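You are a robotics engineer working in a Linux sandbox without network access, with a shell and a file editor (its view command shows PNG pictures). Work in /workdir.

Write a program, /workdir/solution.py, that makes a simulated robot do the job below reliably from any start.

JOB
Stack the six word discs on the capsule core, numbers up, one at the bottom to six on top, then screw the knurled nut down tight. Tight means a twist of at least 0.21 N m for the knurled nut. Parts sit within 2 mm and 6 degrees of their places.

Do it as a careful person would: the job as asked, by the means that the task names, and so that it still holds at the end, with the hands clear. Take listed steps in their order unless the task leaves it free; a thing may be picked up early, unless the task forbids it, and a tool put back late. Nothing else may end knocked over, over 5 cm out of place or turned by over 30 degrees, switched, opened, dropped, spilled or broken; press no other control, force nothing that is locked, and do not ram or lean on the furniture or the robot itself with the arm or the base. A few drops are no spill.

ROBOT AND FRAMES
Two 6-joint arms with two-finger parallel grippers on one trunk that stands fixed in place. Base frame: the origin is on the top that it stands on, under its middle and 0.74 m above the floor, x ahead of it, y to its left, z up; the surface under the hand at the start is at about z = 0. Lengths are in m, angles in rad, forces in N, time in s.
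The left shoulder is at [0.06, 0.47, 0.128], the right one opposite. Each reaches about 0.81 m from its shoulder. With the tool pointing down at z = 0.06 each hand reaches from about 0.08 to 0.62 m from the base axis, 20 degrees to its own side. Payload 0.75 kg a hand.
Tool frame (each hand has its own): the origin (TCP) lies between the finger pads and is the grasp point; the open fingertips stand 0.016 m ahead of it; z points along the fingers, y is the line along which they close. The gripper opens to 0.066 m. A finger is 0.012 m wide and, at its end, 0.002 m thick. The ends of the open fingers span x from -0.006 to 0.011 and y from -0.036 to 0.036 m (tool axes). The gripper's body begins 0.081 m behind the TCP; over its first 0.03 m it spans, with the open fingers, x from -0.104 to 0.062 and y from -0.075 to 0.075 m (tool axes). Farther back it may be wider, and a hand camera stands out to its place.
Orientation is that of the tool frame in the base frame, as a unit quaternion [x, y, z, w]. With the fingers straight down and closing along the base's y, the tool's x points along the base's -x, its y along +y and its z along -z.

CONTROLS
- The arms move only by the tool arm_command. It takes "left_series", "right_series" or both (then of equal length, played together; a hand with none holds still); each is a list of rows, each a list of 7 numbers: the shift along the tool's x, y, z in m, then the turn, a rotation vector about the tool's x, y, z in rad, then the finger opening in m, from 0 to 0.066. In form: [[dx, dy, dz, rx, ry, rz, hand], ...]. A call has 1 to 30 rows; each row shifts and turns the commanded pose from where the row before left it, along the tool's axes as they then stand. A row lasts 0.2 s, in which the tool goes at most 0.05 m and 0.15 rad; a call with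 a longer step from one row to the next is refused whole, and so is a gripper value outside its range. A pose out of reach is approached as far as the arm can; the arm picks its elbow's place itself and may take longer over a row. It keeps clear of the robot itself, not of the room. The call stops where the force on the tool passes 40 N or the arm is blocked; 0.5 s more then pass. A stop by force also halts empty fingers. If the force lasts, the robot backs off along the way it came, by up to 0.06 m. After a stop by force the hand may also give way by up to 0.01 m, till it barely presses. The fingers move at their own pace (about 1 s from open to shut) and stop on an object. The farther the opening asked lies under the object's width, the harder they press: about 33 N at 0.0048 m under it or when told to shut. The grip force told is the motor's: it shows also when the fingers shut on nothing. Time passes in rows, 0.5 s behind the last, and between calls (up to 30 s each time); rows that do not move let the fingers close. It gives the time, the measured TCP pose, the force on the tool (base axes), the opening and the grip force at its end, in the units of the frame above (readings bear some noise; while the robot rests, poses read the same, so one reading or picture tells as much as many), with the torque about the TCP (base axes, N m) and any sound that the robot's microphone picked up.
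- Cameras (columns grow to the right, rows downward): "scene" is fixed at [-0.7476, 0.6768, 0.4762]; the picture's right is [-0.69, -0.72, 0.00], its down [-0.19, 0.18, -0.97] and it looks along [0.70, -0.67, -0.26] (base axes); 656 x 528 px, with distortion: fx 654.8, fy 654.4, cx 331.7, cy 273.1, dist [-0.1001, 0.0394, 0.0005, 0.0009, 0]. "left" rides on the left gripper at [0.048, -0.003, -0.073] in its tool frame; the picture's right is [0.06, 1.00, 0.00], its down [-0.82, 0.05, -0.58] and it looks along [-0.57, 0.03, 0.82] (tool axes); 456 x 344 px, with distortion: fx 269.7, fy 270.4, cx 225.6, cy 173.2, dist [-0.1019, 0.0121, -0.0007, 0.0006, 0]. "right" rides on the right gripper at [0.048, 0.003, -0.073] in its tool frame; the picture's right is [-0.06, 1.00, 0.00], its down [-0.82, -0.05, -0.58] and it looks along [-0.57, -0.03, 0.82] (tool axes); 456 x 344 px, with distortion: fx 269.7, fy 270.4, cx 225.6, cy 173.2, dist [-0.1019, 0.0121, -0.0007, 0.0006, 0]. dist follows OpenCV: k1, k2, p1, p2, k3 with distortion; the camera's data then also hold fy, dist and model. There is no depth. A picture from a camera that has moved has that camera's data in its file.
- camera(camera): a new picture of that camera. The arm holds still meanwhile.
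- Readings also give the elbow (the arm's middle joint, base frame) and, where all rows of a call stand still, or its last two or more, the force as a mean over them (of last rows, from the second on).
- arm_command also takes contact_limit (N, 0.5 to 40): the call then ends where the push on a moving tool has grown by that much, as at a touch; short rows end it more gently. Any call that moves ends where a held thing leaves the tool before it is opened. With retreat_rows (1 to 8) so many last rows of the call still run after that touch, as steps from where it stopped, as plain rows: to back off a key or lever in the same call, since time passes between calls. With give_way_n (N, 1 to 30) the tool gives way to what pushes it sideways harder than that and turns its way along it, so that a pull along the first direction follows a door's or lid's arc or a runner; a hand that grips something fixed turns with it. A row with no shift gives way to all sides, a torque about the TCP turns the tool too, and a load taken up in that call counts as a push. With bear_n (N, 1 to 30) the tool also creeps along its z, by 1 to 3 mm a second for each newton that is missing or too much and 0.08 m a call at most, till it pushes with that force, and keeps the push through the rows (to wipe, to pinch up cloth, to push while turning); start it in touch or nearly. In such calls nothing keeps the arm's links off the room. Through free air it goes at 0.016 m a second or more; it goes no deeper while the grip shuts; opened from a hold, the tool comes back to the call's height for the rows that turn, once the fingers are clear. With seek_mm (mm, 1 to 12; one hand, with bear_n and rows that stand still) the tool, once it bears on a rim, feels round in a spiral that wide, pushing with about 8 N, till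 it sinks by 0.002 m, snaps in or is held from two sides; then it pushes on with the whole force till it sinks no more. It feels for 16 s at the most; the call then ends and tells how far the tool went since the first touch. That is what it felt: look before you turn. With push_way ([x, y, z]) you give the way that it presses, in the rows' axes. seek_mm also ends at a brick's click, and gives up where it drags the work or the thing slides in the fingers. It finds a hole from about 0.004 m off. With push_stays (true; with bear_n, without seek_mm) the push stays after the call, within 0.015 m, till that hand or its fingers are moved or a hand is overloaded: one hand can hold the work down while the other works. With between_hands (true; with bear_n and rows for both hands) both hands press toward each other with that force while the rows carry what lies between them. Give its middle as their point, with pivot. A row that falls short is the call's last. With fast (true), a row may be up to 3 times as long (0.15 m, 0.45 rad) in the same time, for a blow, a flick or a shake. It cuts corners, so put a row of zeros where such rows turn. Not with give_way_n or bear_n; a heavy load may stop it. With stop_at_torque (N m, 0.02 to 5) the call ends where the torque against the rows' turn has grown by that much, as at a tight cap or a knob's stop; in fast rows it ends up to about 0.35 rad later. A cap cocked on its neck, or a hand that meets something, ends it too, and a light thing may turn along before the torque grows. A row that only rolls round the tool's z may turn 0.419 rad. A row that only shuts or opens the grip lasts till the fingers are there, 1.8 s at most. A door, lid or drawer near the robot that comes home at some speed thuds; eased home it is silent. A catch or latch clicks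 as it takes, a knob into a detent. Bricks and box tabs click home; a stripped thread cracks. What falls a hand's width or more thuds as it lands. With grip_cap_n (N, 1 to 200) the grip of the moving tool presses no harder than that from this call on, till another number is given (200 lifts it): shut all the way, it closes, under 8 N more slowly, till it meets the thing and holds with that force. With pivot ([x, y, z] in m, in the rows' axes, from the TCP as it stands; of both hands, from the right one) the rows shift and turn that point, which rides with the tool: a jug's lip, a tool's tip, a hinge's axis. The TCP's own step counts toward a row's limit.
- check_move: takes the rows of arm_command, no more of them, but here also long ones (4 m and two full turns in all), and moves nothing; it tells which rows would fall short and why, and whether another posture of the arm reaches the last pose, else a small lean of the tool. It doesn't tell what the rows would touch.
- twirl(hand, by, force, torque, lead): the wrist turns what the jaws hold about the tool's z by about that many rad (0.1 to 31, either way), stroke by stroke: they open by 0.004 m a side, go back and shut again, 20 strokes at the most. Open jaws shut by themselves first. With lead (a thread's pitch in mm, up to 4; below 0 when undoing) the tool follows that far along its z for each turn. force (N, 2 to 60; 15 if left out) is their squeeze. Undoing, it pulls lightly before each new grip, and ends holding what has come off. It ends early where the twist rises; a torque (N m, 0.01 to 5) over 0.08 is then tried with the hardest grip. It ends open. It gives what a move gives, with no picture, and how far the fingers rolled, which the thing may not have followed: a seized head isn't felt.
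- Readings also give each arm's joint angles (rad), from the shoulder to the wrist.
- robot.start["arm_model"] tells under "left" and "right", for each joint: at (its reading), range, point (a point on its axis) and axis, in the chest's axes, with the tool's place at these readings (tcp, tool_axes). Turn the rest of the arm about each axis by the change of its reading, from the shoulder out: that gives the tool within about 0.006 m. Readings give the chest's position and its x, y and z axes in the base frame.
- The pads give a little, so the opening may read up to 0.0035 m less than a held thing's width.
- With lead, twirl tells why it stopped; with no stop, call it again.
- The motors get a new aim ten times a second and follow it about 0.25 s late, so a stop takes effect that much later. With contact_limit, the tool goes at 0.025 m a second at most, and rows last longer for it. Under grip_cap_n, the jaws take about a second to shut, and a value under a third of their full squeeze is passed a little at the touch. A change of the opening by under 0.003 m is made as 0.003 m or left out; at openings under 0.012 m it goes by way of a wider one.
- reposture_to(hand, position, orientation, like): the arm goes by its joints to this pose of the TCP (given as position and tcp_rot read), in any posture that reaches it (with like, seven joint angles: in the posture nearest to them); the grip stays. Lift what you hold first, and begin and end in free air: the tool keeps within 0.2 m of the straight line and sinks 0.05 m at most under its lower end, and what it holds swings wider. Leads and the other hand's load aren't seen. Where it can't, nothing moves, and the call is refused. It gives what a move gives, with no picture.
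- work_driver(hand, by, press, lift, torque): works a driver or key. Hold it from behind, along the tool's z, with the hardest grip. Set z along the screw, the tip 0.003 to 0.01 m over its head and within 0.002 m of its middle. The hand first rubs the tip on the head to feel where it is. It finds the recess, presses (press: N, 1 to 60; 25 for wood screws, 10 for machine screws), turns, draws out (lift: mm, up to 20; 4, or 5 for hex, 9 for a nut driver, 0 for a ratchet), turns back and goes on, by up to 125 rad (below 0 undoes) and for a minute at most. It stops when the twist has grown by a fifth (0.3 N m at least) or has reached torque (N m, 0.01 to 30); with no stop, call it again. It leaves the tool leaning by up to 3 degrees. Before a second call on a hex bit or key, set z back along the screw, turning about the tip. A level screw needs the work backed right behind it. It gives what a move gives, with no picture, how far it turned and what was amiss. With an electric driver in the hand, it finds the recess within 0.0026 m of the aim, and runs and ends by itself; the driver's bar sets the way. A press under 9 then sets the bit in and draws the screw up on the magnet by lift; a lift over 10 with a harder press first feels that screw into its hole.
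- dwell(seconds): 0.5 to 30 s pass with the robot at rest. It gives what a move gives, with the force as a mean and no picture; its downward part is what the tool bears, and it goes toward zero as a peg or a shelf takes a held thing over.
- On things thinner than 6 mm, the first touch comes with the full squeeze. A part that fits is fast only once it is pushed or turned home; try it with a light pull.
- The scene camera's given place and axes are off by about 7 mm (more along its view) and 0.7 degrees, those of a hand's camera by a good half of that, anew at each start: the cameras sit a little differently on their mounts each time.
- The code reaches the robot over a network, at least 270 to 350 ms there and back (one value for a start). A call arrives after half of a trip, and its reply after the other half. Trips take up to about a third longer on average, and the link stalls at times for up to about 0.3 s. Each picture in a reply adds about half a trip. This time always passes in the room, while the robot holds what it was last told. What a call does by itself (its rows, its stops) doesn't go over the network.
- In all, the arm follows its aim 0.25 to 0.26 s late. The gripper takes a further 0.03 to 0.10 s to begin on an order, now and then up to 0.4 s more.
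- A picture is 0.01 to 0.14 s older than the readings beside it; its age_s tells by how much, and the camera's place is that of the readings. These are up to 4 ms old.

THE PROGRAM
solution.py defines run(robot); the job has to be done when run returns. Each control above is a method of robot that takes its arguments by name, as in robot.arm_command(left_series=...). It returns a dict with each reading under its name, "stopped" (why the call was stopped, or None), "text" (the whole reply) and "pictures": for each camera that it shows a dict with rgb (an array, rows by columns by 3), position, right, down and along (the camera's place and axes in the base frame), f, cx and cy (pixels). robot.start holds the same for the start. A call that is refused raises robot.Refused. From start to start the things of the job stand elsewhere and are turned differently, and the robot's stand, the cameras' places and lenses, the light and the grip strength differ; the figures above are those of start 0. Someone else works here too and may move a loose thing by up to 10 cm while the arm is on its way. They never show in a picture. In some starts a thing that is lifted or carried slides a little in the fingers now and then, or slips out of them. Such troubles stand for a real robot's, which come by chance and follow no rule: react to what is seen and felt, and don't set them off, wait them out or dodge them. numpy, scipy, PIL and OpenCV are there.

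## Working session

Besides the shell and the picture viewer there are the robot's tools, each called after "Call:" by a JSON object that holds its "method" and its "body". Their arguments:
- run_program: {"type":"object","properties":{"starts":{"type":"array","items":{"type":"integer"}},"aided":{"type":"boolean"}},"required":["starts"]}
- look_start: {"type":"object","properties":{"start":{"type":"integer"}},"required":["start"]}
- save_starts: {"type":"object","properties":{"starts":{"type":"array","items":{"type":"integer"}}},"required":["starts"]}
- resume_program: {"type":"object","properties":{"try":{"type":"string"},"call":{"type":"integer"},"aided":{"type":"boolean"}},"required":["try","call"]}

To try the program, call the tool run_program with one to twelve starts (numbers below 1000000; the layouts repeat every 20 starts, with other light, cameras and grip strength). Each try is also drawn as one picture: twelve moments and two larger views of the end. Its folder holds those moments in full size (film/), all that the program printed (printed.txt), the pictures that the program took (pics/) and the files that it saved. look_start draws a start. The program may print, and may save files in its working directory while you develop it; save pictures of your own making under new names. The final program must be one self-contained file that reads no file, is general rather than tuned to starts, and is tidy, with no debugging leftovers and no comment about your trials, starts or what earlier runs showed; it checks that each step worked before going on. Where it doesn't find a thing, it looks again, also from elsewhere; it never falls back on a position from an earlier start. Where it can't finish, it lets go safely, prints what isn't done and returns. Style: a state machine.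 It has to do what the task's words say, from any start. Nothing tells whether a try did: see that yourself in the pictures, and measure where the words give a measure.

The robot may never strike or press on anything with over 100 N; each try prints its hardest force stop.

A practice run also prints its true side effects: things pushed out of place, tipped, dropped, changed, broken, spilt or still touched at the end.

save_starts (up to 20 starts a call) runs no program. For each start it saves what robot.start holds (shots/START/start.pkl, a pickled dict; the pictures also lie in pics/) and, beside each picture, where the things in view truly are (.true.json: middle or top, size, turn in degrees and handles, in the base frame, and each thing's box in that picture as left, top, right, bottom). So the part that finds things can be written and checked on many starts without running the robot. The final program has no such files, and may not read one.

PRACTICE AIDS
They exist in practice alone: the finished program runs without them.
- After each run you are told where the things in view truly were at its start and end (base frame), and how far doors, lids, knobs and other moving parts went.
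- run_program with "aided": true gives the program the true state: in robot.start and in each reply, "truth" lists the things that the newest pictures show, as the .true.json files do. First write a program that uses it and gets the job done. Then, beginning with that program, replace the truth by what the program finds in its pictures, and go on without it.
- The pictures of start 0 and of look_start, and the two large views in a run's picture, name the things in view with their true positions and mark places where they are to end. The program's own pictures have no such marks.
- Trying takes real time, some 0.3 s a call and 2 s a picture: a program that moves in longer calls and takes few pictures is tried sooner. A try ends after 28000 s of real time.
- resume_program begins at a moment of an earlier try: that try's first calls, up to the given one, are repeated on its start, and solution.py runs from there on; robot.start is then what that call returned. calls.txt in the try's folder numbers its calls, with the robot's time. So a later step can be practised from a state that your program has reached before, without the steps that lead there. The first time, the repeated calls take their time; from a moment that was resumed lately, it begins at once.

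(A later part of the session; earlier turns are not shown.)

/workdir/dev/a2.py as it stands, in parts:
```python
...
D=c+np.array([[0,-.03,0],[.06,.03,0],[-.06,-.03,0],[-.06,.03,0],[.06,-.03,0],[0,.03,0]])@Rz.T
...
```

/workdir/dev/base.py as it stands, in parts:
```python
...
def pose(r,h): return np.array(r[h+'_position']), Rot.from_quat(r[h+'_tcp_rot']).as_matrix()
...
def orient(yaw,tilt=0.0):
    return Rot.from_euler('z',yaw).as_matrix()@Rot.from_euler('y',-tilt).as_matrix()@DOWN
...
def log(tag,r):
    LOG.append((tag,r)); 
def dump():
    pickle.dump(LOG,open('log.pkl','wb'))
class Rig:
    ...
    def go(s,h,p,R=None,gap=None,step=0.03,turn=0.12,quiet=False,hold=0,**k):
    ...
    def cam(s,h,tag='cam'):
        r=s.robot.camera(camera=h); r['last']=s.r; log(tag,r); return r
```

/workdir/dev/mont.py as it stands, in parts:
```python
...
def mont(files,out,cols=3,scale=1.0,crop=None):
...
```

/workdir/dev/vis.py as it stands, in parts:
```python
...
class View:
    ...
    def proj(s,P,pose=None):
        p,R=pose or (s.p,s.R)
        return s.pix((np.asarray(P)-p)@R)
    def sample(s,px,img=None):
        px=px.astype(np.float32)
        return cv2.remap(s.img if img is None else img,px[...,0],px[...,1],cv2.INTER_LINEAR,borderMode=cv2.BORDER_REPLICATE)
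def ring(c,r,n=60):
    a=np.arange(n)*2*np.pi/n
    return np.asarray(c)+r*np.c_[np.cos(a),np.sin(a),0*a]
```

View /workdir/dev/m.png

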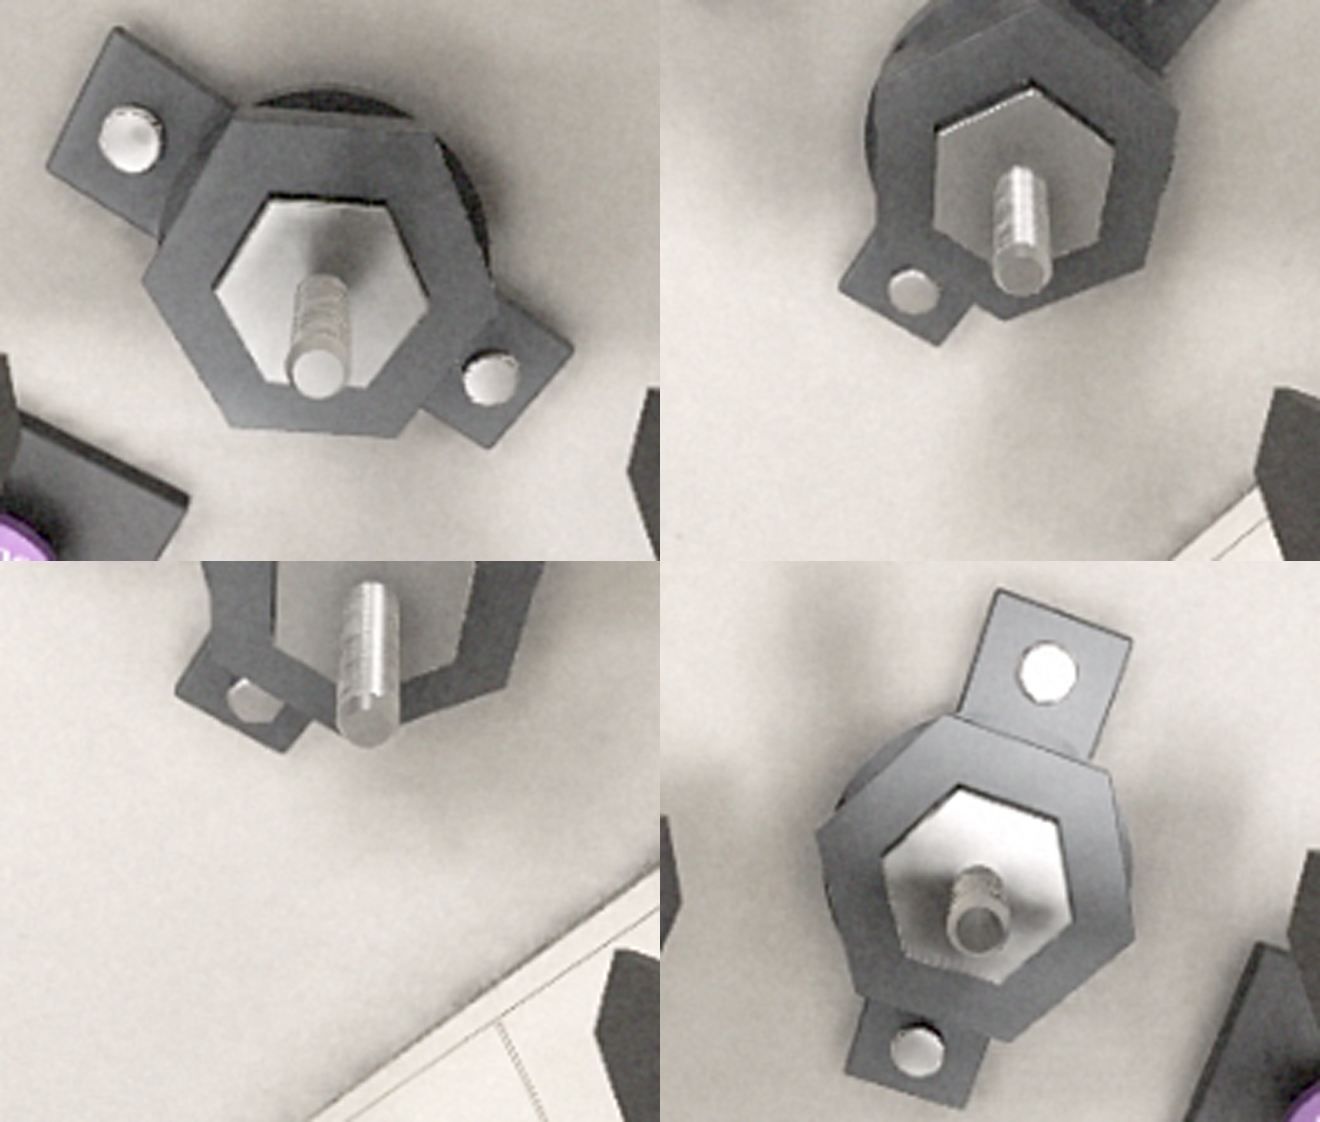

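```bash
cd /workdir; cat > dev/a3.py <<'E'
import sys,pickle; sys.path.insert(0,'dev')
from base import *; from vis import *; from mont import mont
L=pickle.load(open('runs/004_start13/log.pkl','rb'))
PN=pickle.load(open('dev/pnp4.pkl','rb'))
core=np.array([0.285,0.05,0])
names='a b h1 rc h2 Rh h3 Rd h4 rb yb h5 rs rt ch ox oy'.split()
g0=np.array([.046,.012,.004,.026,.008,.026,.018,.0156,.020,.0045,.036,.006,.0036,.0026,.002,0,0])
def poly(r,n,c=(0,0)):
    a=np.arange(n)*2*np.pi/n; return np.c_[np.cos(a),np.sin(a)]*r+c
def solids(g):
    a,b,h1,rc,h2,Rh,h3,Rd,h4,rb,yb,h5,rs,rt,ch,ox,oy=g
    return [(np.array([[b,-a],[b,a],[-b,a],[-b,-a]]),0,h1,10),(poly(rc,48),0,h2,1),(poly(Rh,6),h2,h3,10),(poly(Rd,6,(ox,oy)),h4,h4,6),(poly(rb,16,(0,yb)),h5,h5,1),(poly(rb,16,(0,-yb)),h5,h5,1),(poly(rs,16,(ox,oy)),h4,.048-ch,1)]
def hit(C,P,s,before=False):
    V,z0,z1=s[:3];E=np.roll(V,-1,0)-V;N=np.c_[E[:,1],-E[:,0],0*E[:,0]];N/=np.linalg.norm(N,axis=1)[:,None]
    d=(N[:,:2]*V).sum(1);N=np.vstack([N,[0,0,1],[0,0,-1]]);d=np.r_[d,z1,-z0]+0.0006
    den=(P-C)@N.T;t=(d-N@C)/np.where(abs(den)<1e-12,1e-12,den)
    lo=np.where(den<0,t,-9).max(1);hi=np.where(den>0,t,9).min(1)
    return (lo<hi)&((lo<1)|(not before))
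def pts(g,C,face=None):
    S=solids(g);P=[];T=[];K=[];F=[]
    for k,(V,z0,z1,m) in enumerate(S):
        E=np.roll(V,-1,0)-V;N=np.c_[E[:,1],-E[:,0]];f=((C[:2]-V)*N).sum(1)>0 if face is None else face[k];F.append(f)
        if k==0:m=24
        u=(np.arange(m)+.5)/m if m==1 else np.linspace(.08,.92,m)
        for i in range(len(V)):
            if k==6 and f[i]: continue
            for x in u: P.append([*(V[i]+x*E[i]),z0 if f[i] else z1]);T.append([*E[i],0]);K.append(k)
            if k==6 and (f[i-1] or f[(i+1)%len(V)]):
                j,sg=(i,1) if f[i-1] else ((i+1)%len(V),-1)
                for z in np.linspace(z0+.006,z1,10): P.append([*V[j],z]);T.append([0,0,sg]);K.append(7)
    return np.array(P),np.array(T),np.array(K),F
def app(x,pose): return pose[0]+x[:3],Rot.from_rotvec(x[3:6]).as_matrix()@pose[1]
def meas(v,pose,g,w,kinds):
    C=pose[0];P,T,K,F=pts(g,C);S=solids(g);ok=np.isin(K,kinds)
    for k in range(3): ok&=~(hit(C,P,S[k])&(K!=k)&(K<3))
    ok&=~(hit(C,P,S[6],True)&(K<6))
    ok&=~(hit(C,P,S[2],True)&((K==4)|(K==5)))
    px=v.proj(P,pose);t=v.proj(P+T/np.linalg.norm(T,axis=1)[:,None]*1e-4,pose)-px;t/=np.linalg.norm(t,axis=1)[:,None];n=np.c_[-t[:,1],t[:,0]]
    s=np.arange(-w,w+.01,.25);I=sum(v.sample(px[:,None]+s[None,:,None]*n[:,None]+o*t[:,None]).mean(2) for o in(-1,0,1))/3
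    G=(I[:,4:]-I[:,:-4])*np.where(K<3,1,-1)[:,None];ss=s[2:-2];k=G.argmax(1);ok&=(G.max(1)>12)&(k>0)&(k<len(ss)-1)
    W=np.clip(G-0.6*G.max(1)[:,None],0,None)*(abs(ss[None]-ss[k][:,None])<1.5);off=(W*ss).sum(1)/(W.sum(1)+1e-9)
    ok&=(px[:,0]>4)&(px[:,0]<452)&(px[:,1]>4)&(px[:,1]<340)
    return ok,px+off[:,None]*n,n,F,P,K
idx=[i for i,(t,r) in enumerate(L) if t=='core']+[i for i,(t,r) in enumerate(L) if t=='wide' and i in PN][:5]
V=[View(L[i][1]['pictures']['left']) for i in idx]
poses=[]
for i,v in zip(idx,V):
    if i in PN: p,R=PN[i]
    else: R=Rot.from_rotvec(np.radians([-.7,.75,1.05])).as_matrix()@v.R; p=v.p+v.R@V[-5].R.T@np.array([.0035,.0035,0])+[-.001,-.001,-.0015]
    poses.append((p-core,R))
prior=list(poses);g=g0.copy()
for w in (12,8,5):
  for j,v in enumerate(V):
    ok,U,n,F,P,K=meas(v,poses[j],g,w,[0,1,2])
    if idx[j] in PN: continue
    x=least_squares(lambda x:np.r_[((v.proj(P,app(x,poses[j]))-U)*n).sum(1)[ok],x[3:]*1000],np.zeros(6),loss='soft_l1').x;poses[j]=app(x,poses[j])
from scipy.sparse import lil_matrix
for w in (4,3,2.5,2,2):
    M=[meas(v,p,g,w,range(8)) for v,p in zip(V,poses)]
    def res(x):
        gg=g+x[:17];o=[]
        for j,(v,m) in enumerate(zip(V,M)):
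            p=app(x[17+6*j:23+6*j],poses[j]);P=pts(gg,p[0],m[3])[0]
            o.append(((v.proj(P,p)-m[1])*m[2]).sum(1)[m[0]]+0.12*np.where(m[5]<3,-1,1)[m[0]])
            k=idx[j] in PN
            o.append(np.r_[(p[0]-prior[j][0])*(2000 if k else 300),Rot.from_matrix(p[1]@prior[j][1].T).as_rotvec()*(500 if k else 300)])
        return np.r_[np.concatenate(o),(gg-g0)*100]
    n=17+6*len(V);Sp=lil_matrix((len(res(np.zeros(n))),n));Sp[:,:17]=1;a=0
    for j,m in enumerate(M): b=a+m[0].sum()+6;Sp[a:b,17+6*j:23+6*j]=1;a=b
    from scipy.optimize._numdiff import approx_derivative
    x=np.zeros(n)
    for it in range(3):
        r=res(x);Jm=approx_derivative(res,x,method='2-point',abs_step=1e-6,sparsity=Sp).toarray();W=1/(1+(r/.5)**2)
        x-=np.linalg.solve(Jm.T@(Jm*W[:,None]),Jm.T@(W*r))
    g=g+x[:17];poses=[app(x[17+6*j:23+6*j],poses[j]) for j in range(len(V))]
    print(np.median(abs(r)),' '.join('%s=%.2f'%(a,b*1000) for a,b in zip(names,g)))
ims=[]
for j in (1,6,8,11,13,17):
    v=V[j];ok,U,n,F,P,K=meas(v,poses[j],g,2,range(8));c=v.proj(np.array([0,0,.02]),poses[j]).astype(int);x0,y0=c[0]-90,max(0,c[1]-80)
    im=cv2.resize((255*(v.rgb[y0:y0+160,x0:x0+180,::-1]/255.)**.6).astype('uint8'),None,fx=2.5,fy=2.5,interpolation=cv2.INTER_CUBIC)
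    for p in v.proj(np.vstack([P[ok],ring([g[-2],g[-1],.048],g[13],8)]),poses[j]): cv2.circle(im,tuple(np.round((p-[x0,y0]+.5)*2.5-.5).astype(int)),0,(0,0,255),-1)
    ims.append(im)
mont(ims,'dev/m.png',3)
for j,v in enumerate(V): print(np.round((poses[j][0]+core-v.p)*1000,1),np.round(np.degrees(Rot.from_matrix(poses[j][1]@v.R.T).as_rotvec()),1))
pickle.dump((idx,poses),open('dev/hold4.pkl','wb'))
E
time python3 dev/a3.py
```

```text
0.14913583459431776 a=44.14 b=12.06 h1=2.97 rc=26.12 h2=8.00 Rh=26.58 h3=18.48 Rd=15.45 h4=21.14 rb=4.54 yb=34.31 h5=6.08 rs=3.65 rt=2.60 ch=1.75 ox=0.04 oy=0.05
0.13105988436104044 a=44.14 b=12.06 h1=2.96 rc=26.13 h2=7.91 Rh=26.69 h3=18.35 Rd=15.46 h4=21.25 rb=4.57 yb=34.31 h5=6.08 rs=3.83 rt=2.60 ch=1.35 ox=0.02 oy=0.05
0.12605169329271806 a=44.14 b=12.06 h1=2.97 rc=26.13 h2=7.91 Rh=26.70 h3=18.35 Rd=15.46 h4=21.25 rb=4.57 yb=34.31 h5=6.09 rs=3.91 rt=2.60 ch=1.46 ox=0.02 oy=0.05
0.12131785059561298 a=44.13 b=12.05 h1=2.99 rc=26.14 h2=7.88 Rh=26.70 h3=18.36 Rd=15.46 h4=21.27 rb=4.58 yb=34.32 h5=6.09 rs=3.93 rt=2.60 ch=1.48 ox=0.02 oy=0.05
0.12177858000382721 a=44.13 b=12.05 h1=3.00 rc=26.14 h2=7.90 Rh=26.70 h3=18.36 Rd=15.46 h4=21.27 rb=4.58 yb=34.32 h5=6.08 rs=3.93 rt=2.60 ch=1.48 ox=0.02 oy=0.06
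[-4.1 -3.5 -2.6] [-0.7  0.7  1. ]
[-3.7 -3.3 -2.4] [-0.7  0.8  1. ]
[ 0.3 -3.3 -2.7] [-1.   0.8  1. ]
[ 0.4 -4.2 -2.4] [-0.8  0.8  1.1]
[ 3.  -1.7 -2.4] [-0.8  0.8  1.1]
[ 3.3 -2.5 -1.9] [-0.7  0.8  1.1]
[ 3.6 -2.7 -1. ] [-0.7  0.8  1.1]
[ 3.8 -3.  -1.1] [-0.7  0.8  1.1]
[ 4.4 -3.1  0.4] [-0.7  0.8  1.1]
[ 4.8 -3.1  0.5] [-0.7  0.8  1.1]
[ 3.4  2.8 -1.3] [-0.5  0.8  1. ]
[ 3.9  2.6 -1.3] [-0.6  0.8  1. ]
[ 0.6  5.5 -1.1] [-0.5  1.3  1. ]
[ 0.6  5.6 -1. ] [-0.6  1.3  1. ]
[-2.4  4.7 -1.4] [-0.7  1.5  1.1]
[-4.   4.7 -1.6] [-0.7  0.8  1.1]
[-2.8  3.3 -2.8] [-0.5  1.2  1.1]
[-1.4  3.1 -2.9] [-0.5  1.5  1.1]
[ 2.9  2.8 -0.9] [-0.3  1.   0.9]
[ 3.2  2.4 -1.3] [-0.4  0.9  1. ]
[ 2.7 -0.8 -1.5] [-0.6  0.8  1. ]
[ 3.7 -1.2 -1.4] [-0.5  0.9  1.1]
[ 0.6 -2.9 -2.2] [-0.8  0.8  1. ]
real	0m11.646s
user	0m13.168s
sys	0m0.183s
```

View /workdir/dev/m.png

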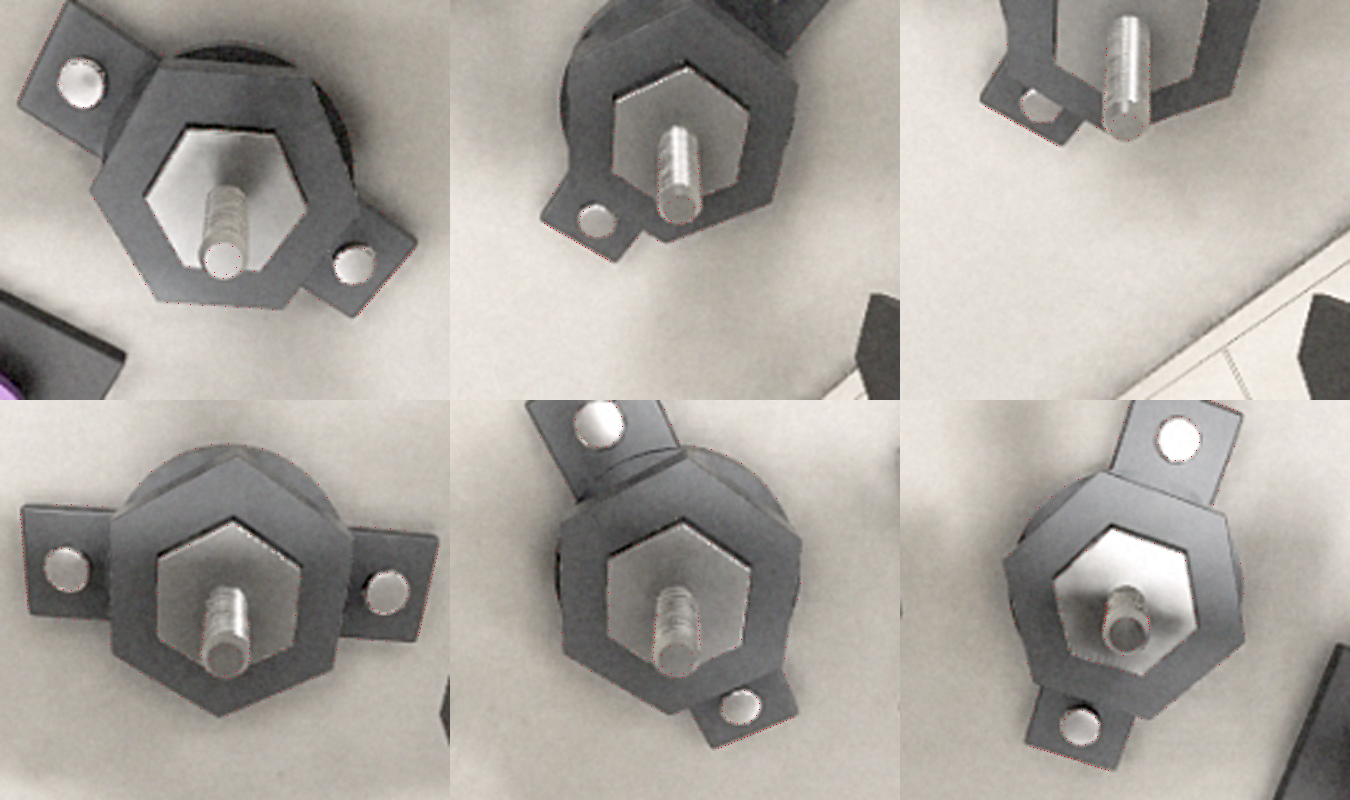

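```bash
cd /workdir; cat > dev/a4.py <<'E'
import sys,pickle; sys.path.insert(0,'dev')
from base import *; from vis import *; from mont import mont
from a2 import D,L
PN=pickle.load(open('dev/pnp4.pkl','rb'))
I=[i for i in PN if L[i][0]=='step']
acc=[]
for k in (0,):
  s=0
  for i in I:
    v=View(L[i][1]['pictures']['left']);gx,gy=np.meshgrid(np.arange(-180,181)*1e-4,np.arange(-180,181)*1e-4)
    s=s+v.sample(v.proj(D[k]+np.stack([gx,-gy,0*gx],-1),PN[i]))
  s/=len(I);acc.append(s[:,:,::-1].astype('uint8'))
  for name,prof in (('x',s[178:183].mean((0,2))),('y',s[:,178:183].mean((1,2)))):
    print(name,np.round(prof[130:232:3]).astype(int))
# finger tips in the start pictures
ims=[]
for st in range(0,20,4):
    d=pickle.load(open(f'shots/{st}/start.pkl','rb'))
    for h in('left','right'):
        im=d['pictures'][h]['rgb'][80:180,90:370,::-1];ims.append((255*(im/255.)**.6).astype('uint8'))
        v=View(d['pictures'][h]);p,R=pose(d,h)
        if st in(0,4):print(h,R.T@(v.p-p),(R.T@v.R).T.round(3).tolist(),v.proj(p+np.array([[0,.033,.016],[0,-.033,.016]])@R.T))
mont(ims[:6],'dev/m2.png',2,2.2)
a=cv2.imread('dev/m2.png');b=cv2.resize(acc[0],None,fx=1,fy=1);mont([a],'dev/m.png',1)
E
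python3 dev/a4.py
```

```text
[[0.144  0.131  0.02  ]
 [0.2061 0.0731 0.02  ]
 [0.1419 0.1909 0.02  ]
 [0.2019 0.193  0.02  ]
 [0.1461 0.071  0.02  ]
 [0.204  0.133  0.02  ]]
x [144 141 114  73  38  20  16  17  19  19  19  21  27  39  50  57  59  59  59  55  44  29  16  10  11  15  20  25  29  40  71 115 144 152]
y [131 125 103  70  39  20  14  14  15  16  18  25  36  49  57  59  59  59  56  49  39  30  26  26  26  25  22  21  26  44  77 117 148 162]
left [ 0.0477 -0.0032 -0.0726] [[0.061, 0.998, 0.002], [-0.816, 0.051, -0.576], [-0.575, 0.033, 0.818]] [[313.8109 146.1017]
 [138.2198 136.4574]]
right [ 0.0469  0.0027 -0.0741] [[-0.062, 0.998, 0.002], [-0.816, -0.049, -0.576], [-0.575, -0.037, 0.818]] [[314.9017 132.7002]
 [140.5562 142.1347]]
left [ 0.0476 -0.0035 -0.0727] [[0.06, 0.998, 0.0], [-0.818, 0.05, -0.573], [-0.572, 0.034, 0.819]] [[314.0837 146.6307]
 [138.5965 137.1838]]
right [ 0.047   0.0025 -0.0743] [[-0.06, 0.998, 0.003], [-0.818, -0.047, -0.574], [-0.573, -0.037, 0.819]] [[315.0017 133.5649]
 [141.0299 142.6022]]
```

View /workdir/dev/m.png

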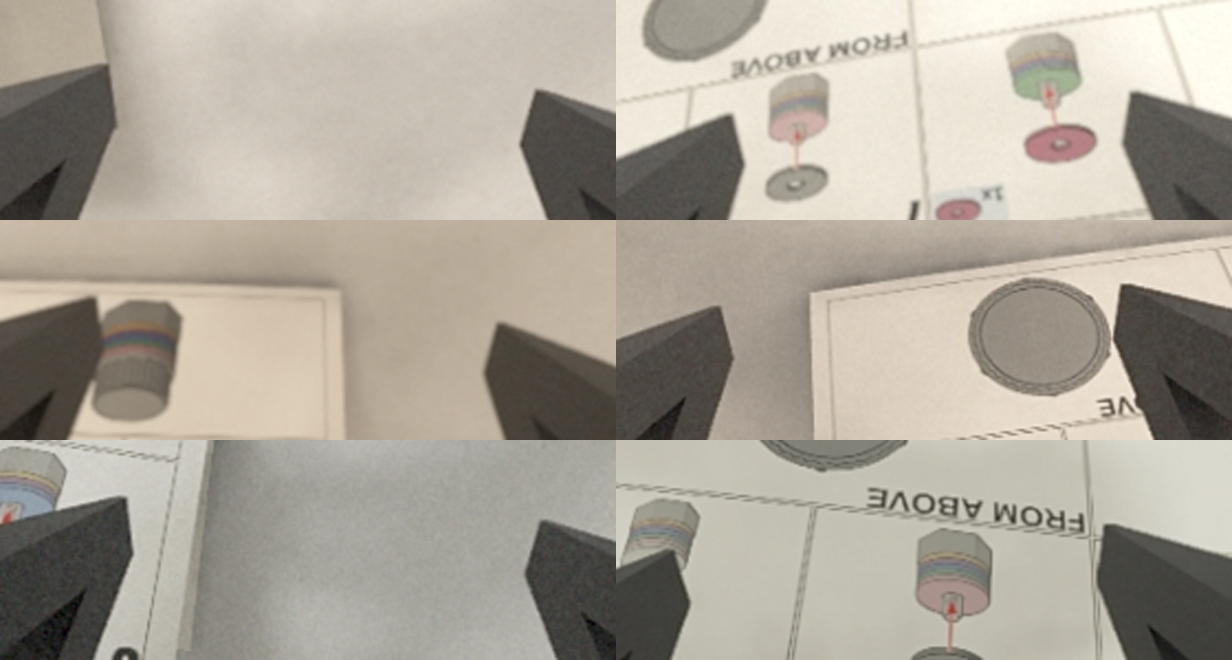

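```bash
cd /workdir; cat dev/base.py > solution.py; cat >> solution.py <<'E'
def run(robot):
    g=Rig(robot); T=g.T; D=np.radians
    for h,s in (('left',1),('right',-1)):
        p,R=g.cmd[h]
        g.go(h,[p[0]-0.04,p[1],0.29],quiet=True)
        g.go(h,[0.24,0.36*s,0.25],orient(D(-90*s)),step=0.045,quiet=True)
    for h,s in (('left',1),('right',-1)):
        r=g.cam(h,'survey')
        for t in r['truth']:
            if t['name']=='capsule core': T['capsule core']=[t]
        for gap in (0.05,0.034):
            g.go(h,g.cmd[h][0],gap=gap,quiet=True); g.cam(h,'gap')
        g.go(h,[0.22,0.2*s,0.22],gap=0.066,step=0.045,quiet=True); r=g.cam(h,'survey')
        for t in r['truth']:
            if t['name']=='capsule core': T['capsule core']=[t]
        core=np.array(T['capsule core'][0]['centre'])
        if h=='left':
            for k,yaw,tilt,z in ((0,-80,0,0.08),(3,-90,0,0.06),(5,100,-15,0.07)):
                d=T['word disc'][k]['centre']
                g.go(h,[d[0],d[1],0.12],orient(D(yaw),D(tilt)),step=0.045,turn=0.14,quiet=True)
                g.go(h,[d[0],d[1],z],gap=0.046); g.cam(h,'disc')
            g.go(h,[0.24,0.3*s,0.2],orient(D(90)),step=0.045,turn=0.14,quiet=True)
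            g.go(h,[0.24,0.4*s,0.25],orient(D(-20)),step=0.045,turn=0.14,quiet=True)
        else:
            n=T['knurled nut'][0]['centre']
            g.go(h,[n[0],n[1]-0.02,0.12],step=0.045,quiet=True); g.cam(h,'nut')
            g.go(h,[n[0],n[1],0.05]); g.cam(h,'nut')
            g.go(h,[n[0],n[1],0.13],quiet=True)
            g.go(h,[core[0],core[1],0.12],step=0.045,quiet=True); g.cam(h,'core')
            g.go(h,[core[0],core[1],0.08]); g.cam(h,'core')
    dump()
E
```

```text
(no output)
```

Call:
{"method": "run_program", "body": {"starts": [0,2,3,5], "aided": true}}

```text
start 0: the program ran to its end; ended at 47 s after 38 calls; force stops 0; side effects: none; picture: runs/005_start0/film.png
truly, at the start (base frame, m): word disc middle [0.131, 0.087, 0.019], turned -76.0 degrees; word disc middle [0.189, 0.025, 0.019], turned -94.0 degrees; word disc middle [0.134, 0.147, 0.019], turned -85.0 degrees; word disc middle [0.194, 0.145, 0.019], turned -112.0 degrees; word disc middle [0.129, 0.027, 0.019], turned -67.0 degrees; word disc middle [0.191, 0.085, 0.019], turned -103.0 degrees; knurled nut middle [0.052, -0.247, 0.007], turned 82.0 degrees; capsule leaflet middle [0.381, -0.201, 0.133], turned -85.0 degrees; capsule core middle [0.185, -0.15, 0.028], turned -90.0 degrees; disc stand middle [0.161, 0.086, 0.01], turned -92.0 degrees
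truly, at the end (base frame, m): word disc middle [0.131, 0.087, 0.019], turned -76.0 degrees; word disc middle [0.189, 0.025, 0.019], turned -94.0 degrees; word disc middle [0.134, 0.147, 0.019], turned -85.0 degrees; word disc middle [0.194, 0.145, 0.019], turned -112.0 degrees; word disc middle [0.129, 0.027, 0.019], turned -67.0 degrees; word disc middle [0.191, 0.085, 0.019], turned -103.0 degrees; knurled nut middle [0.052, -0.247, 0.007], turned 82.0 degrees; capsule core middle [0.185, -0.15, 0.028], turned -90.0 degrees; disc stand middle [0.161, 0.086, 0.01], turned -92.0 degrees; capsule leaflet middle [0.381, -0.201, 0.133], turned -85.0 degrees
GO left [0.131 0.087 0.08 ] err [ 0.4 -2.8  4.8] [-0.4 -0.7  0.2] None F [0.5, -1.8, 3.6] gap 0.0459 0.1
GO left [0.194 0.145 0.06 ] err [ 0.6 -2.5  5.9] [-0.5 -0.6 -0. ] None F [-0.4, -1.4, 2.4] gap 0.0459 0.0
GO left [0.191 0.085 0.07 ] err [0.5 2.2 1.6] [-1.   0.7 13.4] None F [-0.4, -0.2, 3.6] gap 0.0459 0.0
GO right [ 0.052 -0.247  0.05 ] err [1.2 1.6 2.9] [ 0.5 -0.6 -0.2] None F [-0.1, 0.9, 2.3] gap 0.0661 0.2
GO right [ 0.185 -0.15   0.08 ] err [1.9 2.9 4.6] [ 0.2 -0.6 -0.2] None F [-0.6, 0.9, 3.0] gap 0.0661 0.0

start 2: the program ran to its end; ended at 48 s after 38 calls; force stops 1, the hardest at 40 N; side effects: none; picture: runs/005_start2/film.png
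truly, at the start (base frame, m): word disc middle [0.109, 0.188, 0.019], turned -76.0 degrees; word disc middle [0.167, 0.126, 0.019], turned -94.0 degrees; word disc middle [0.111, 0.248, 0.019], turned -85.0 degrees; word disc middle [0.171, 0.246, 0.019], turned -112.0 degrees; word disc middle [0.107, 0.128, 0.019], turned -67.0 degrees; word disc middle [0.169, 0.186, 0.019], turned -103.0 degrees; knurled nut middle [0.141, -0.074, 0.007], turned 158.0 degrees; capsule leaflet middle [0.376, 0.049, 0.133], turned -94.0 degrees; capsule core middle [0.185, 0.0, 0.028], turned -90.0 degrees; disc stand middle [0.139, 0.187, 0.01], turned -92.0 degrees
truly, at the end (base frame, m): word disc middle [0.109, 0.188, 0.019], turned -76.0 degrees; word disc middle [0.167, 0.126, 0.019], turned -94.0 degrees; word disc middle [0.111, 0.248, 0.019], turned -85.0 degrees; word disc middle [0.171, 0.246, 0.019], turned -112.0 degrees; word disc middle [0.107, 0.128, 0.019], turned -67.0 degrees; word disc middle [0.169, 0.186, 0.019], turned -103.0 degrees; knurled nut middle [0.218, -0.135, 0.007], turned 148.0 degrees; capsule core middle [0.185, 0.0, 0.028], turned -90.0 degrees; disc stand middle [0.139, 0.187, 0.01], turned -92.0 degrees; capsule leaflet middle [0.376, 0.049, 0.133], turned -94.0 degrees
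GO left [0.109 0.188 0.08 ] err [2.7 0.2 2.8] [-0.1 -0.7 -0.2] None F [-0.4, -0.3, 2.6] gap 0.0459 0.0
GO left [0.171 0.246 0.06 ] err [1.8 2.1 1.1] [ 0.1 -0.7  0.3] None F [-0.5, -1.5, 2.9] gap 0.0459 0.1
GO left [0.169 0.186 0.07 ] err [ 0.8  3.8 -4.3] [-0.3  0.9 15.9] None F [0.1, 0.4, 3.5] gap 0.0459 0.0
GO right [ 0.141 -0.074  0.05 ] err [ 29.7  -4.3 -32.6] [ 0.6 -0.6 -3.6] stopped in row 3 (right hand): the force on the tool passed its limit at 40 N (the readings are from after the stop); the commanded pose is now the measured one F [-0.6, -0.7, 3.3] gap 0.0657 0.1
GO right [0.185 0.    0.08 ] err [ 36.3  -8.  -26.3] [ 1.1 -0.6 -3.4] None F [-0.4, 0.6, 1.1] gap 0.066 0.1

start 3: the program ran to its end; ended at 47 s after 38 calls; force stops 0; side effects: none; picture: runs/005_start3/film.png
truly, at the start (base frame, m): word disc middle [0.227, 0.238, 0.019], turned -56.0 degrees; word disc middle [0.302, 0.199, 0.019], turned -74.0 degrees; word disc middle [0.208, 0.295, 0.019], turned -65.0 degrees; word disc middle [0.265, 0.314, 0.019], turned -92.0 degrees; word disc middle [0.245, 0.181, 0.019], turned -47.0 degrees; word disc middle [0.284, 0.256, 0.019], turned -83.0 degrees; knurled nut middle [0.231, -0.139, 0.007], turned -151.0 degrees; boxed capsule kit middle [0.523, -0.417, 0.066], turned -89.0 degrees; boxed capsule kit middle [0.527, -0.42, 0.022], turned -90.0 degrees; boxed capsule kit middle [0.532, -0.543, 0.022], turned -88.0 degrees; disc stand middle [0.255, 0.247, 0.01], turned -72.0 degrees; capsule leaflet middle [0.464, 0.116, 0.133], turned -86.0 degrees
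truly, at the end (base frame, m): word disc middle [0.227, 0.238, 0.019], turned -56.0 degrees; word disc middle [0.302, 0.199, 0.019], turned -74.0 degrees; word disc middle [0.208, 0.295, 0.019], turned -65.0 degrees; word disc middle [0.265, 0.314, 0.019], turned -92.0 degrees; word disc middle [0.245, 0.181, 0.019], turned -47.0 degrees; word disc middle [0.284, 0.256, 0.019], turned -83.0 degrees; capsule core middle [0.235, 0.05, 0.028], turned -90.0 degrees; disc stand middle [0.255, 0.247, 0.01], turned -72.0 degrees; capsule leaflet middle [0.464, 0.116, 0.133], turned -86.0 degrees
GO left [0.227 0.238 0.08 ] err [4.  0.5 1.9] [ 0.1 -0.8  0.1] None F [0.5, -1.1, 3.2] gap 0.0459 0.1
GO left [0.265 0.314 0.06 ] err [-0.1  1.   4.6] [ 0.  -0.6  0.2] None F [0.6, -1.8, 3.0] gap 0.0459 0.1
GO left [0.284 0.256 0.07 ] err [ -7.2  13.2 -12.4] [-0.8  5.1 46.5] None F [1.4, 1.0, 3.7] gap 0.0459 0.1
GO right [ 0.231 -0.139  0.05 ] err [ 3.9 -2.5 -0.1] [-0.5 -0.8 -0.2] None F [0.6, 1.2, 2.6] gap 0.0659 0.1
GO right [0.235 0.05  0.08 ] err [ 0.6 -1.6 -1.5] [-0.8 -1.   0. ] None F [1.3, 2.1, 3.3] gap 0.0659 0.1

start 5: the program ran to its end; ended at 47 s after 38 calls; force stops 0; side effects: none; picture: runs/005_start5/film.png
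truly, at the start (base frame, m): word disc middle [0.208, -0.022, 0.019], turned -44.0 degrees; word disc middle [0.29, -0.045, 0.019], turned -62.0 degrees; word disc middle [0.179, 0.03, 0.019], turned -53.0 degrees; word disc middle [0.231, 0.06, 0.019], turned -80.0 degrees; word disc middle [0.238, -0.074, 0.019], turned -35.0 degrees; word disc middle [0.26, 0.008, 0.019], turned -71.0 degrees; knurled nut middle [0.372, -0.236, 0.007], turned 162.0 degrees; disc stand middle [0.234, -0.007, 0.01], turned -60.0 degrees; capsule core middle [0.285, -0.15, 0.028], turned -90.0 degrees; capsule leaflet middle [0.525, -0.24, 0.133], turned -97.0 degrees
truly, at the end (base frame, m): word disc middle [0.208, -0.022, 0.019], turned -44.0 degrees; word disc middle [0.29, -0.045, 0.019], turned -62.0 degrees; word disc middle [0.179, 0.03, 0.019], turned -53.0 degrees; word disc middle [0.231, 0.06, 0.019], turned -80.0 degrees; word disc middle [0.238, -0.074, 0.019], turned -35.0 degrees; word disc middle [0.26, 0.008, 0.019], turned -71.0 degrees; knurled nut middle [0.372, -0.236, 0.007], turned 162.0 degrees; capsule core middle [0.285, -0.15, 0.028], turned -90.0 degrees; disc stand middle [0.234, -0.007, 0.01], turned -60.0 degrees; capsule leaflet middle [0.525, -0.24, 0.133], turned -97.0 degrees
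GO left [ 0.208 -0.022  0.08 ] err [ 6.5 -1.6  0.2] [-0.9 -0.3  0.1] None F [1.1, -1.4, 2.5] gap 0.0461 0.0
GO left [0.231 0.06  0.06 ] err [ 3.8 -2.6 -3. ] [-0.6 -0.5 -0.2] None F [-0.1, -1.4, 2.3] gap 0.0461 0.1
GO left [0.26  0.008 0.07 ] err [ 0.3  2.8 -6.7] [-1.2  2.  19. ] None F [0.9, -1.1, 3.1] gap 0.0461 0.1
GO right [ 0.372 -0.236  0.05 ] err [ 3.2 -0.3  4.9] [ 0.2 -0.3  0. ] None F [0.7, 0.4, 2.6] gap 0.0659 0.1
GO right [ 0.285 -0.15   0.08 ] err [1.6 2.5 4.6] [ 0.2 -0.4  0.2] None F [1.3, 1.2, 3.3] gap 0.0659 0.0
```

```bash
cd /workdir; cat > dev/a5.py <<'E'
import sys,pickle; sys.path.insert(0,'dev')
from base import *; from mont import mont
L=pickle.load(open('runs/005_start2/log.pkl','rb'))
for t,r in L[-14:]:
    if t=='go': print(r['time'],r['cmd'][0],r['right_position'],r['right_joint angles'],r['stopped'],[l for l in r['text'].split('\n') if not l.startswith(('left_','right_','chest','time'))])
    else: print(t,[(x['name'],x['centre']) for x in r['truth'] if 'nut' in x['name']])
ims=[]
for s in (0,2,3,5):
    L=pickle.load(open(f'runs/005_start{s}/log.pkl','rb'))
    ims+=[list(r['pictures'].values())[0]['rgb'][:,:,::-1] for t,r in L if t=='survey']
mont(ims,'dev/m.png',4,0.75)
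E
python3 dev/a5.py; cat runs/005_start2/calls.txt | tail -12
```

```text
gap [('knurled nut', [0.141, -0.074, 0.007])]
35.4 [ 0.24 -0.36  0.25] [0.268, -0.3611, 0.1947] [0.471, -0.41, 0.0, 2.089, 0.014, 1.454, -1.096] None ["right joints allow a turn about the tool's z of: [4.014, -1.92]"]
gap [('knurled nut', [0.141, -0.074, 0.007])]
37.7 [ 0.22 -0.2   0.22] [0.2434, -0.2036, 0.1682] [0.963, -0.101, 0.0, 1.89, 0.007, 1.346, -0.607] None ["right joints allow a turn about the tool's z of: [3.665, -2.443]"]
survey [('knurled nut', [0.141, -0.074, 0.007])]
39.9 [ 0.141 -0.094  0.12 ] [0.1682, -0.0972, 0.0688] [1.29, 0.213, 0.0, 1.843, -0.005, 1.079, -0.278] None ["right joints allow a turn about the tool's z of: [3.316, -2.793]"]
nut [('knurled nut', [0.194, -0.116, 0.007])]
42.3 [ 0.141 -0.074  0.05 ] [0.1707, -0.0783, 0.0174] [1.299, 0.349, 0.0, 1.833, -0.009, 0.948, -0.204] stopped in row 3 (right hand): the force on the tool passed its limit at 40 N (the readings are from after the stop); the commanded pose is now the measured one ["right joints allow a turn about the tool's z of: [3.142, -2.793]", 'stops so far: 1, the hardest at 40 N', 'stopped in row 3 (right hand): the force on the tool passed its limit at 40 N (the readings are from after the stop); the commanded pose is now the measured one']
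nut [('knurled nut', [0.218, -0.135, 0.007])]
44.3 [ 0.141 -0.074  0.13 ] [0.1715, -0.082, 0.0893] [1.295, 0.237, 0.0, 1.733, -0.009, 1.175, -0.215] None ["right joints allow a turn about the tool's z of: [3.142, -2.793]", 'stops so far: 1, the hardest at 40 N']
45.5 [0.185 0.    0.12 ] [0.2204, -0.0117, 0.0894] [1.237, 0.485, 0.0, 1.344, -0.007, 1.297, -0.272] None ["right joints allow a turn about the tool's z of: [3.316, -2.793]", 'stops so far: 1, the hardest at 40 N']
core [('knurled nut', [0.218, -0.135, 0.007])]
47.4 [0.185 0.    0.08 ] [0.2213, -0.008, 0.0537] [1.237, 0.532, 0.0, 1.391, -0.007, 1.199, -0.272] None ["right joints allow a turn about the tool's z of: [3.316, -2.793]", 'stops so far: 1, the hardest at 40 N']
core [('knurled nut', [0.218, -0.135, 0.007])]
27 35.8 s camera
28 37.7 s arm_command
29 38.0 s camera
30 39.9 s arm_command
31 40.2 s camera
32 42.3 s arm_command
33 42.6 s camera
34 44.3 s arm_command
35 45.5 s arm_command
36 46.0 s camera
37 47.4 s arm_command
38 47.8 s camera
```

View /workdir/dev/m.png

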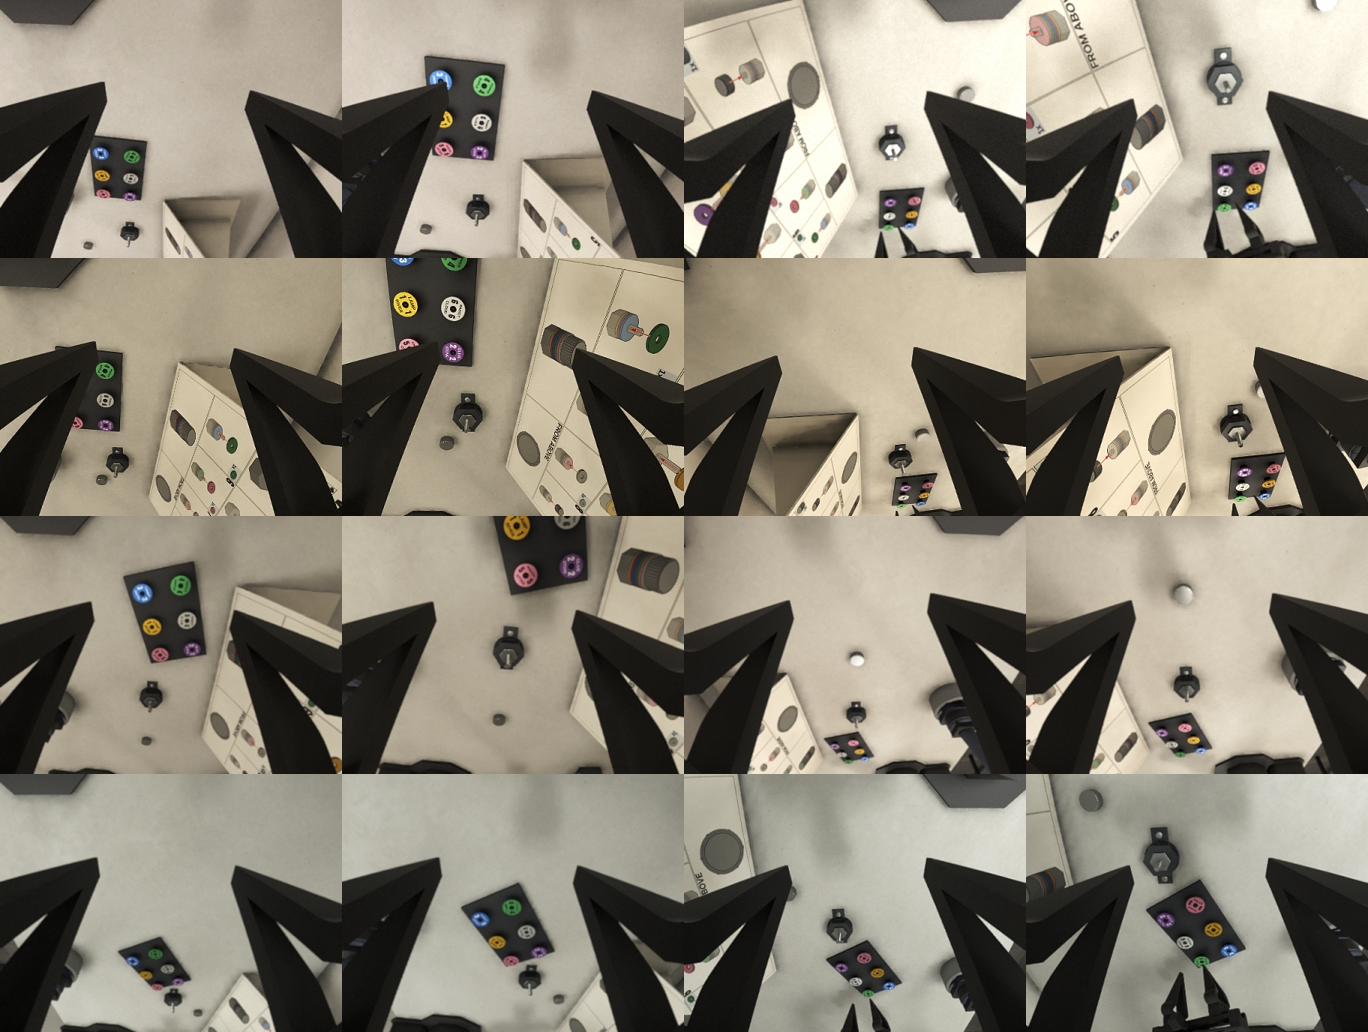

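```bash
cd /workdir; cat > dev/a5.py <<'E'
import sys,pickle; sys.path.insert(0,'dev')
from base import *; from mont import mont
for s in (2,3):
  L=pickle.load(open(f'runs/005_start{s}/log.pkl','rb'))
  for t,r in L[:(5 if s==2 else 22)]:
    if t=='go':
        ex=[l for l in r['text'].split('\n') if not l.startswith(('left_','right_','chest','time')) and 'allow' not in l]
        if ex or s==2: print(s,r['time'],r['cmd'][0],r['left_position'],r['right_position'],r['right_joint angles'],r['stopped'],ex)
print(list(r.keys()))
ims=[]
for s in (0,2,3,5):
    L=pickle.load(open(f'runs/005_start{s}/log.pkl','rb'))
    ims+=[list(r['pictures'].values())[0]['rgb'][:220,80:380,::-1] for t,r in L if t in('nut','core')]
mont(ims,'dev/m.png',4,1)
E
python3 dev/a5.py
```

```text
2 1.1 [0.2726 0.3833 0.29  ] [0.2749, 0.3857, 0.291] [0.2891, 0.0004, 0.2175] [1.117, 0.752, 0.0, 0.442, 0.0, 1.969, 1.114] None []
2 4.8 [0.24 0.36 0.25] [0.2426, 0.36, 0.2502] [0.289, 0.0005, 0.218] [1.117, 0.752, 0.0, 0.44, 0.0, 1.97, 1.114] None []
2 5.9 [0.2489 0.0003 0.29  ] [0.2425, 0.3599, 0.2502] [0.2791, -0.0013, 0.2405] [1.133, 0.808, 0.0, 0.248, 0.002, 2.094, 1.129] None ['right hand out of reach, approached as far as the arm can: row 1 (row 1: the arm is stretched; short by 0.006 m and 0.0 rad)']
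2 9.7 [ 0.24 -0.36  0.25] [0.2423, 0.3599, 0.25] [0.2687, -0.36, 0.1953] [0.476, -0.405, 0.0, 2.084, 0.01, 1.459, -1.093] None []
3 26.9 [0.284 0.256 0.12 ] [0.2766, 0.2751, 0.0976] [0.2394, -0.3612, 0.2477] [0.555, -0.489, 0.0, 1.97, -0.01, 1.663, -1.011] None ['left hand out of reach, approached as far as the arm can: row 17 (row 17: joint 6 at its end (1 is at the shoulder); short by 0.004 m and 0.14 rad)']
3 30.1 [0.24 0.3  0.2 ] [0.2474, 0.2721, 0.1151] [0.2393, -0.3612, 0.2476] [0.555, -0.489, 0.0, 1.972, -0.01, 1.663, -1.011] None ['left hand out of reach, approached as far as the arm can: row 3 (row 3: joint 6 at its end (1 is at the shoulder); short by 0.035 m and 0.087 rad)']
['stopped', 'text', 'time', 'left_position', 'left_tcp_rot', 'left_contact_force', 'left_moment', 'left_finger_gap', 'left_grasp_force', 'left_joint angles', 'left_elbow', 'left hand out of reach, approached as far as the arm can', 'right_position', 'right_tcp_rot', 'right_contact_force', 'right_moment', 'right_finger_gap', 'right_grasp_force', 'right_joint angles', 'right_elbow', "left joints allow a turn about the tool's z of", 'chest position', 'chest axes', 'truth', 'pictures', 'cmd']
```

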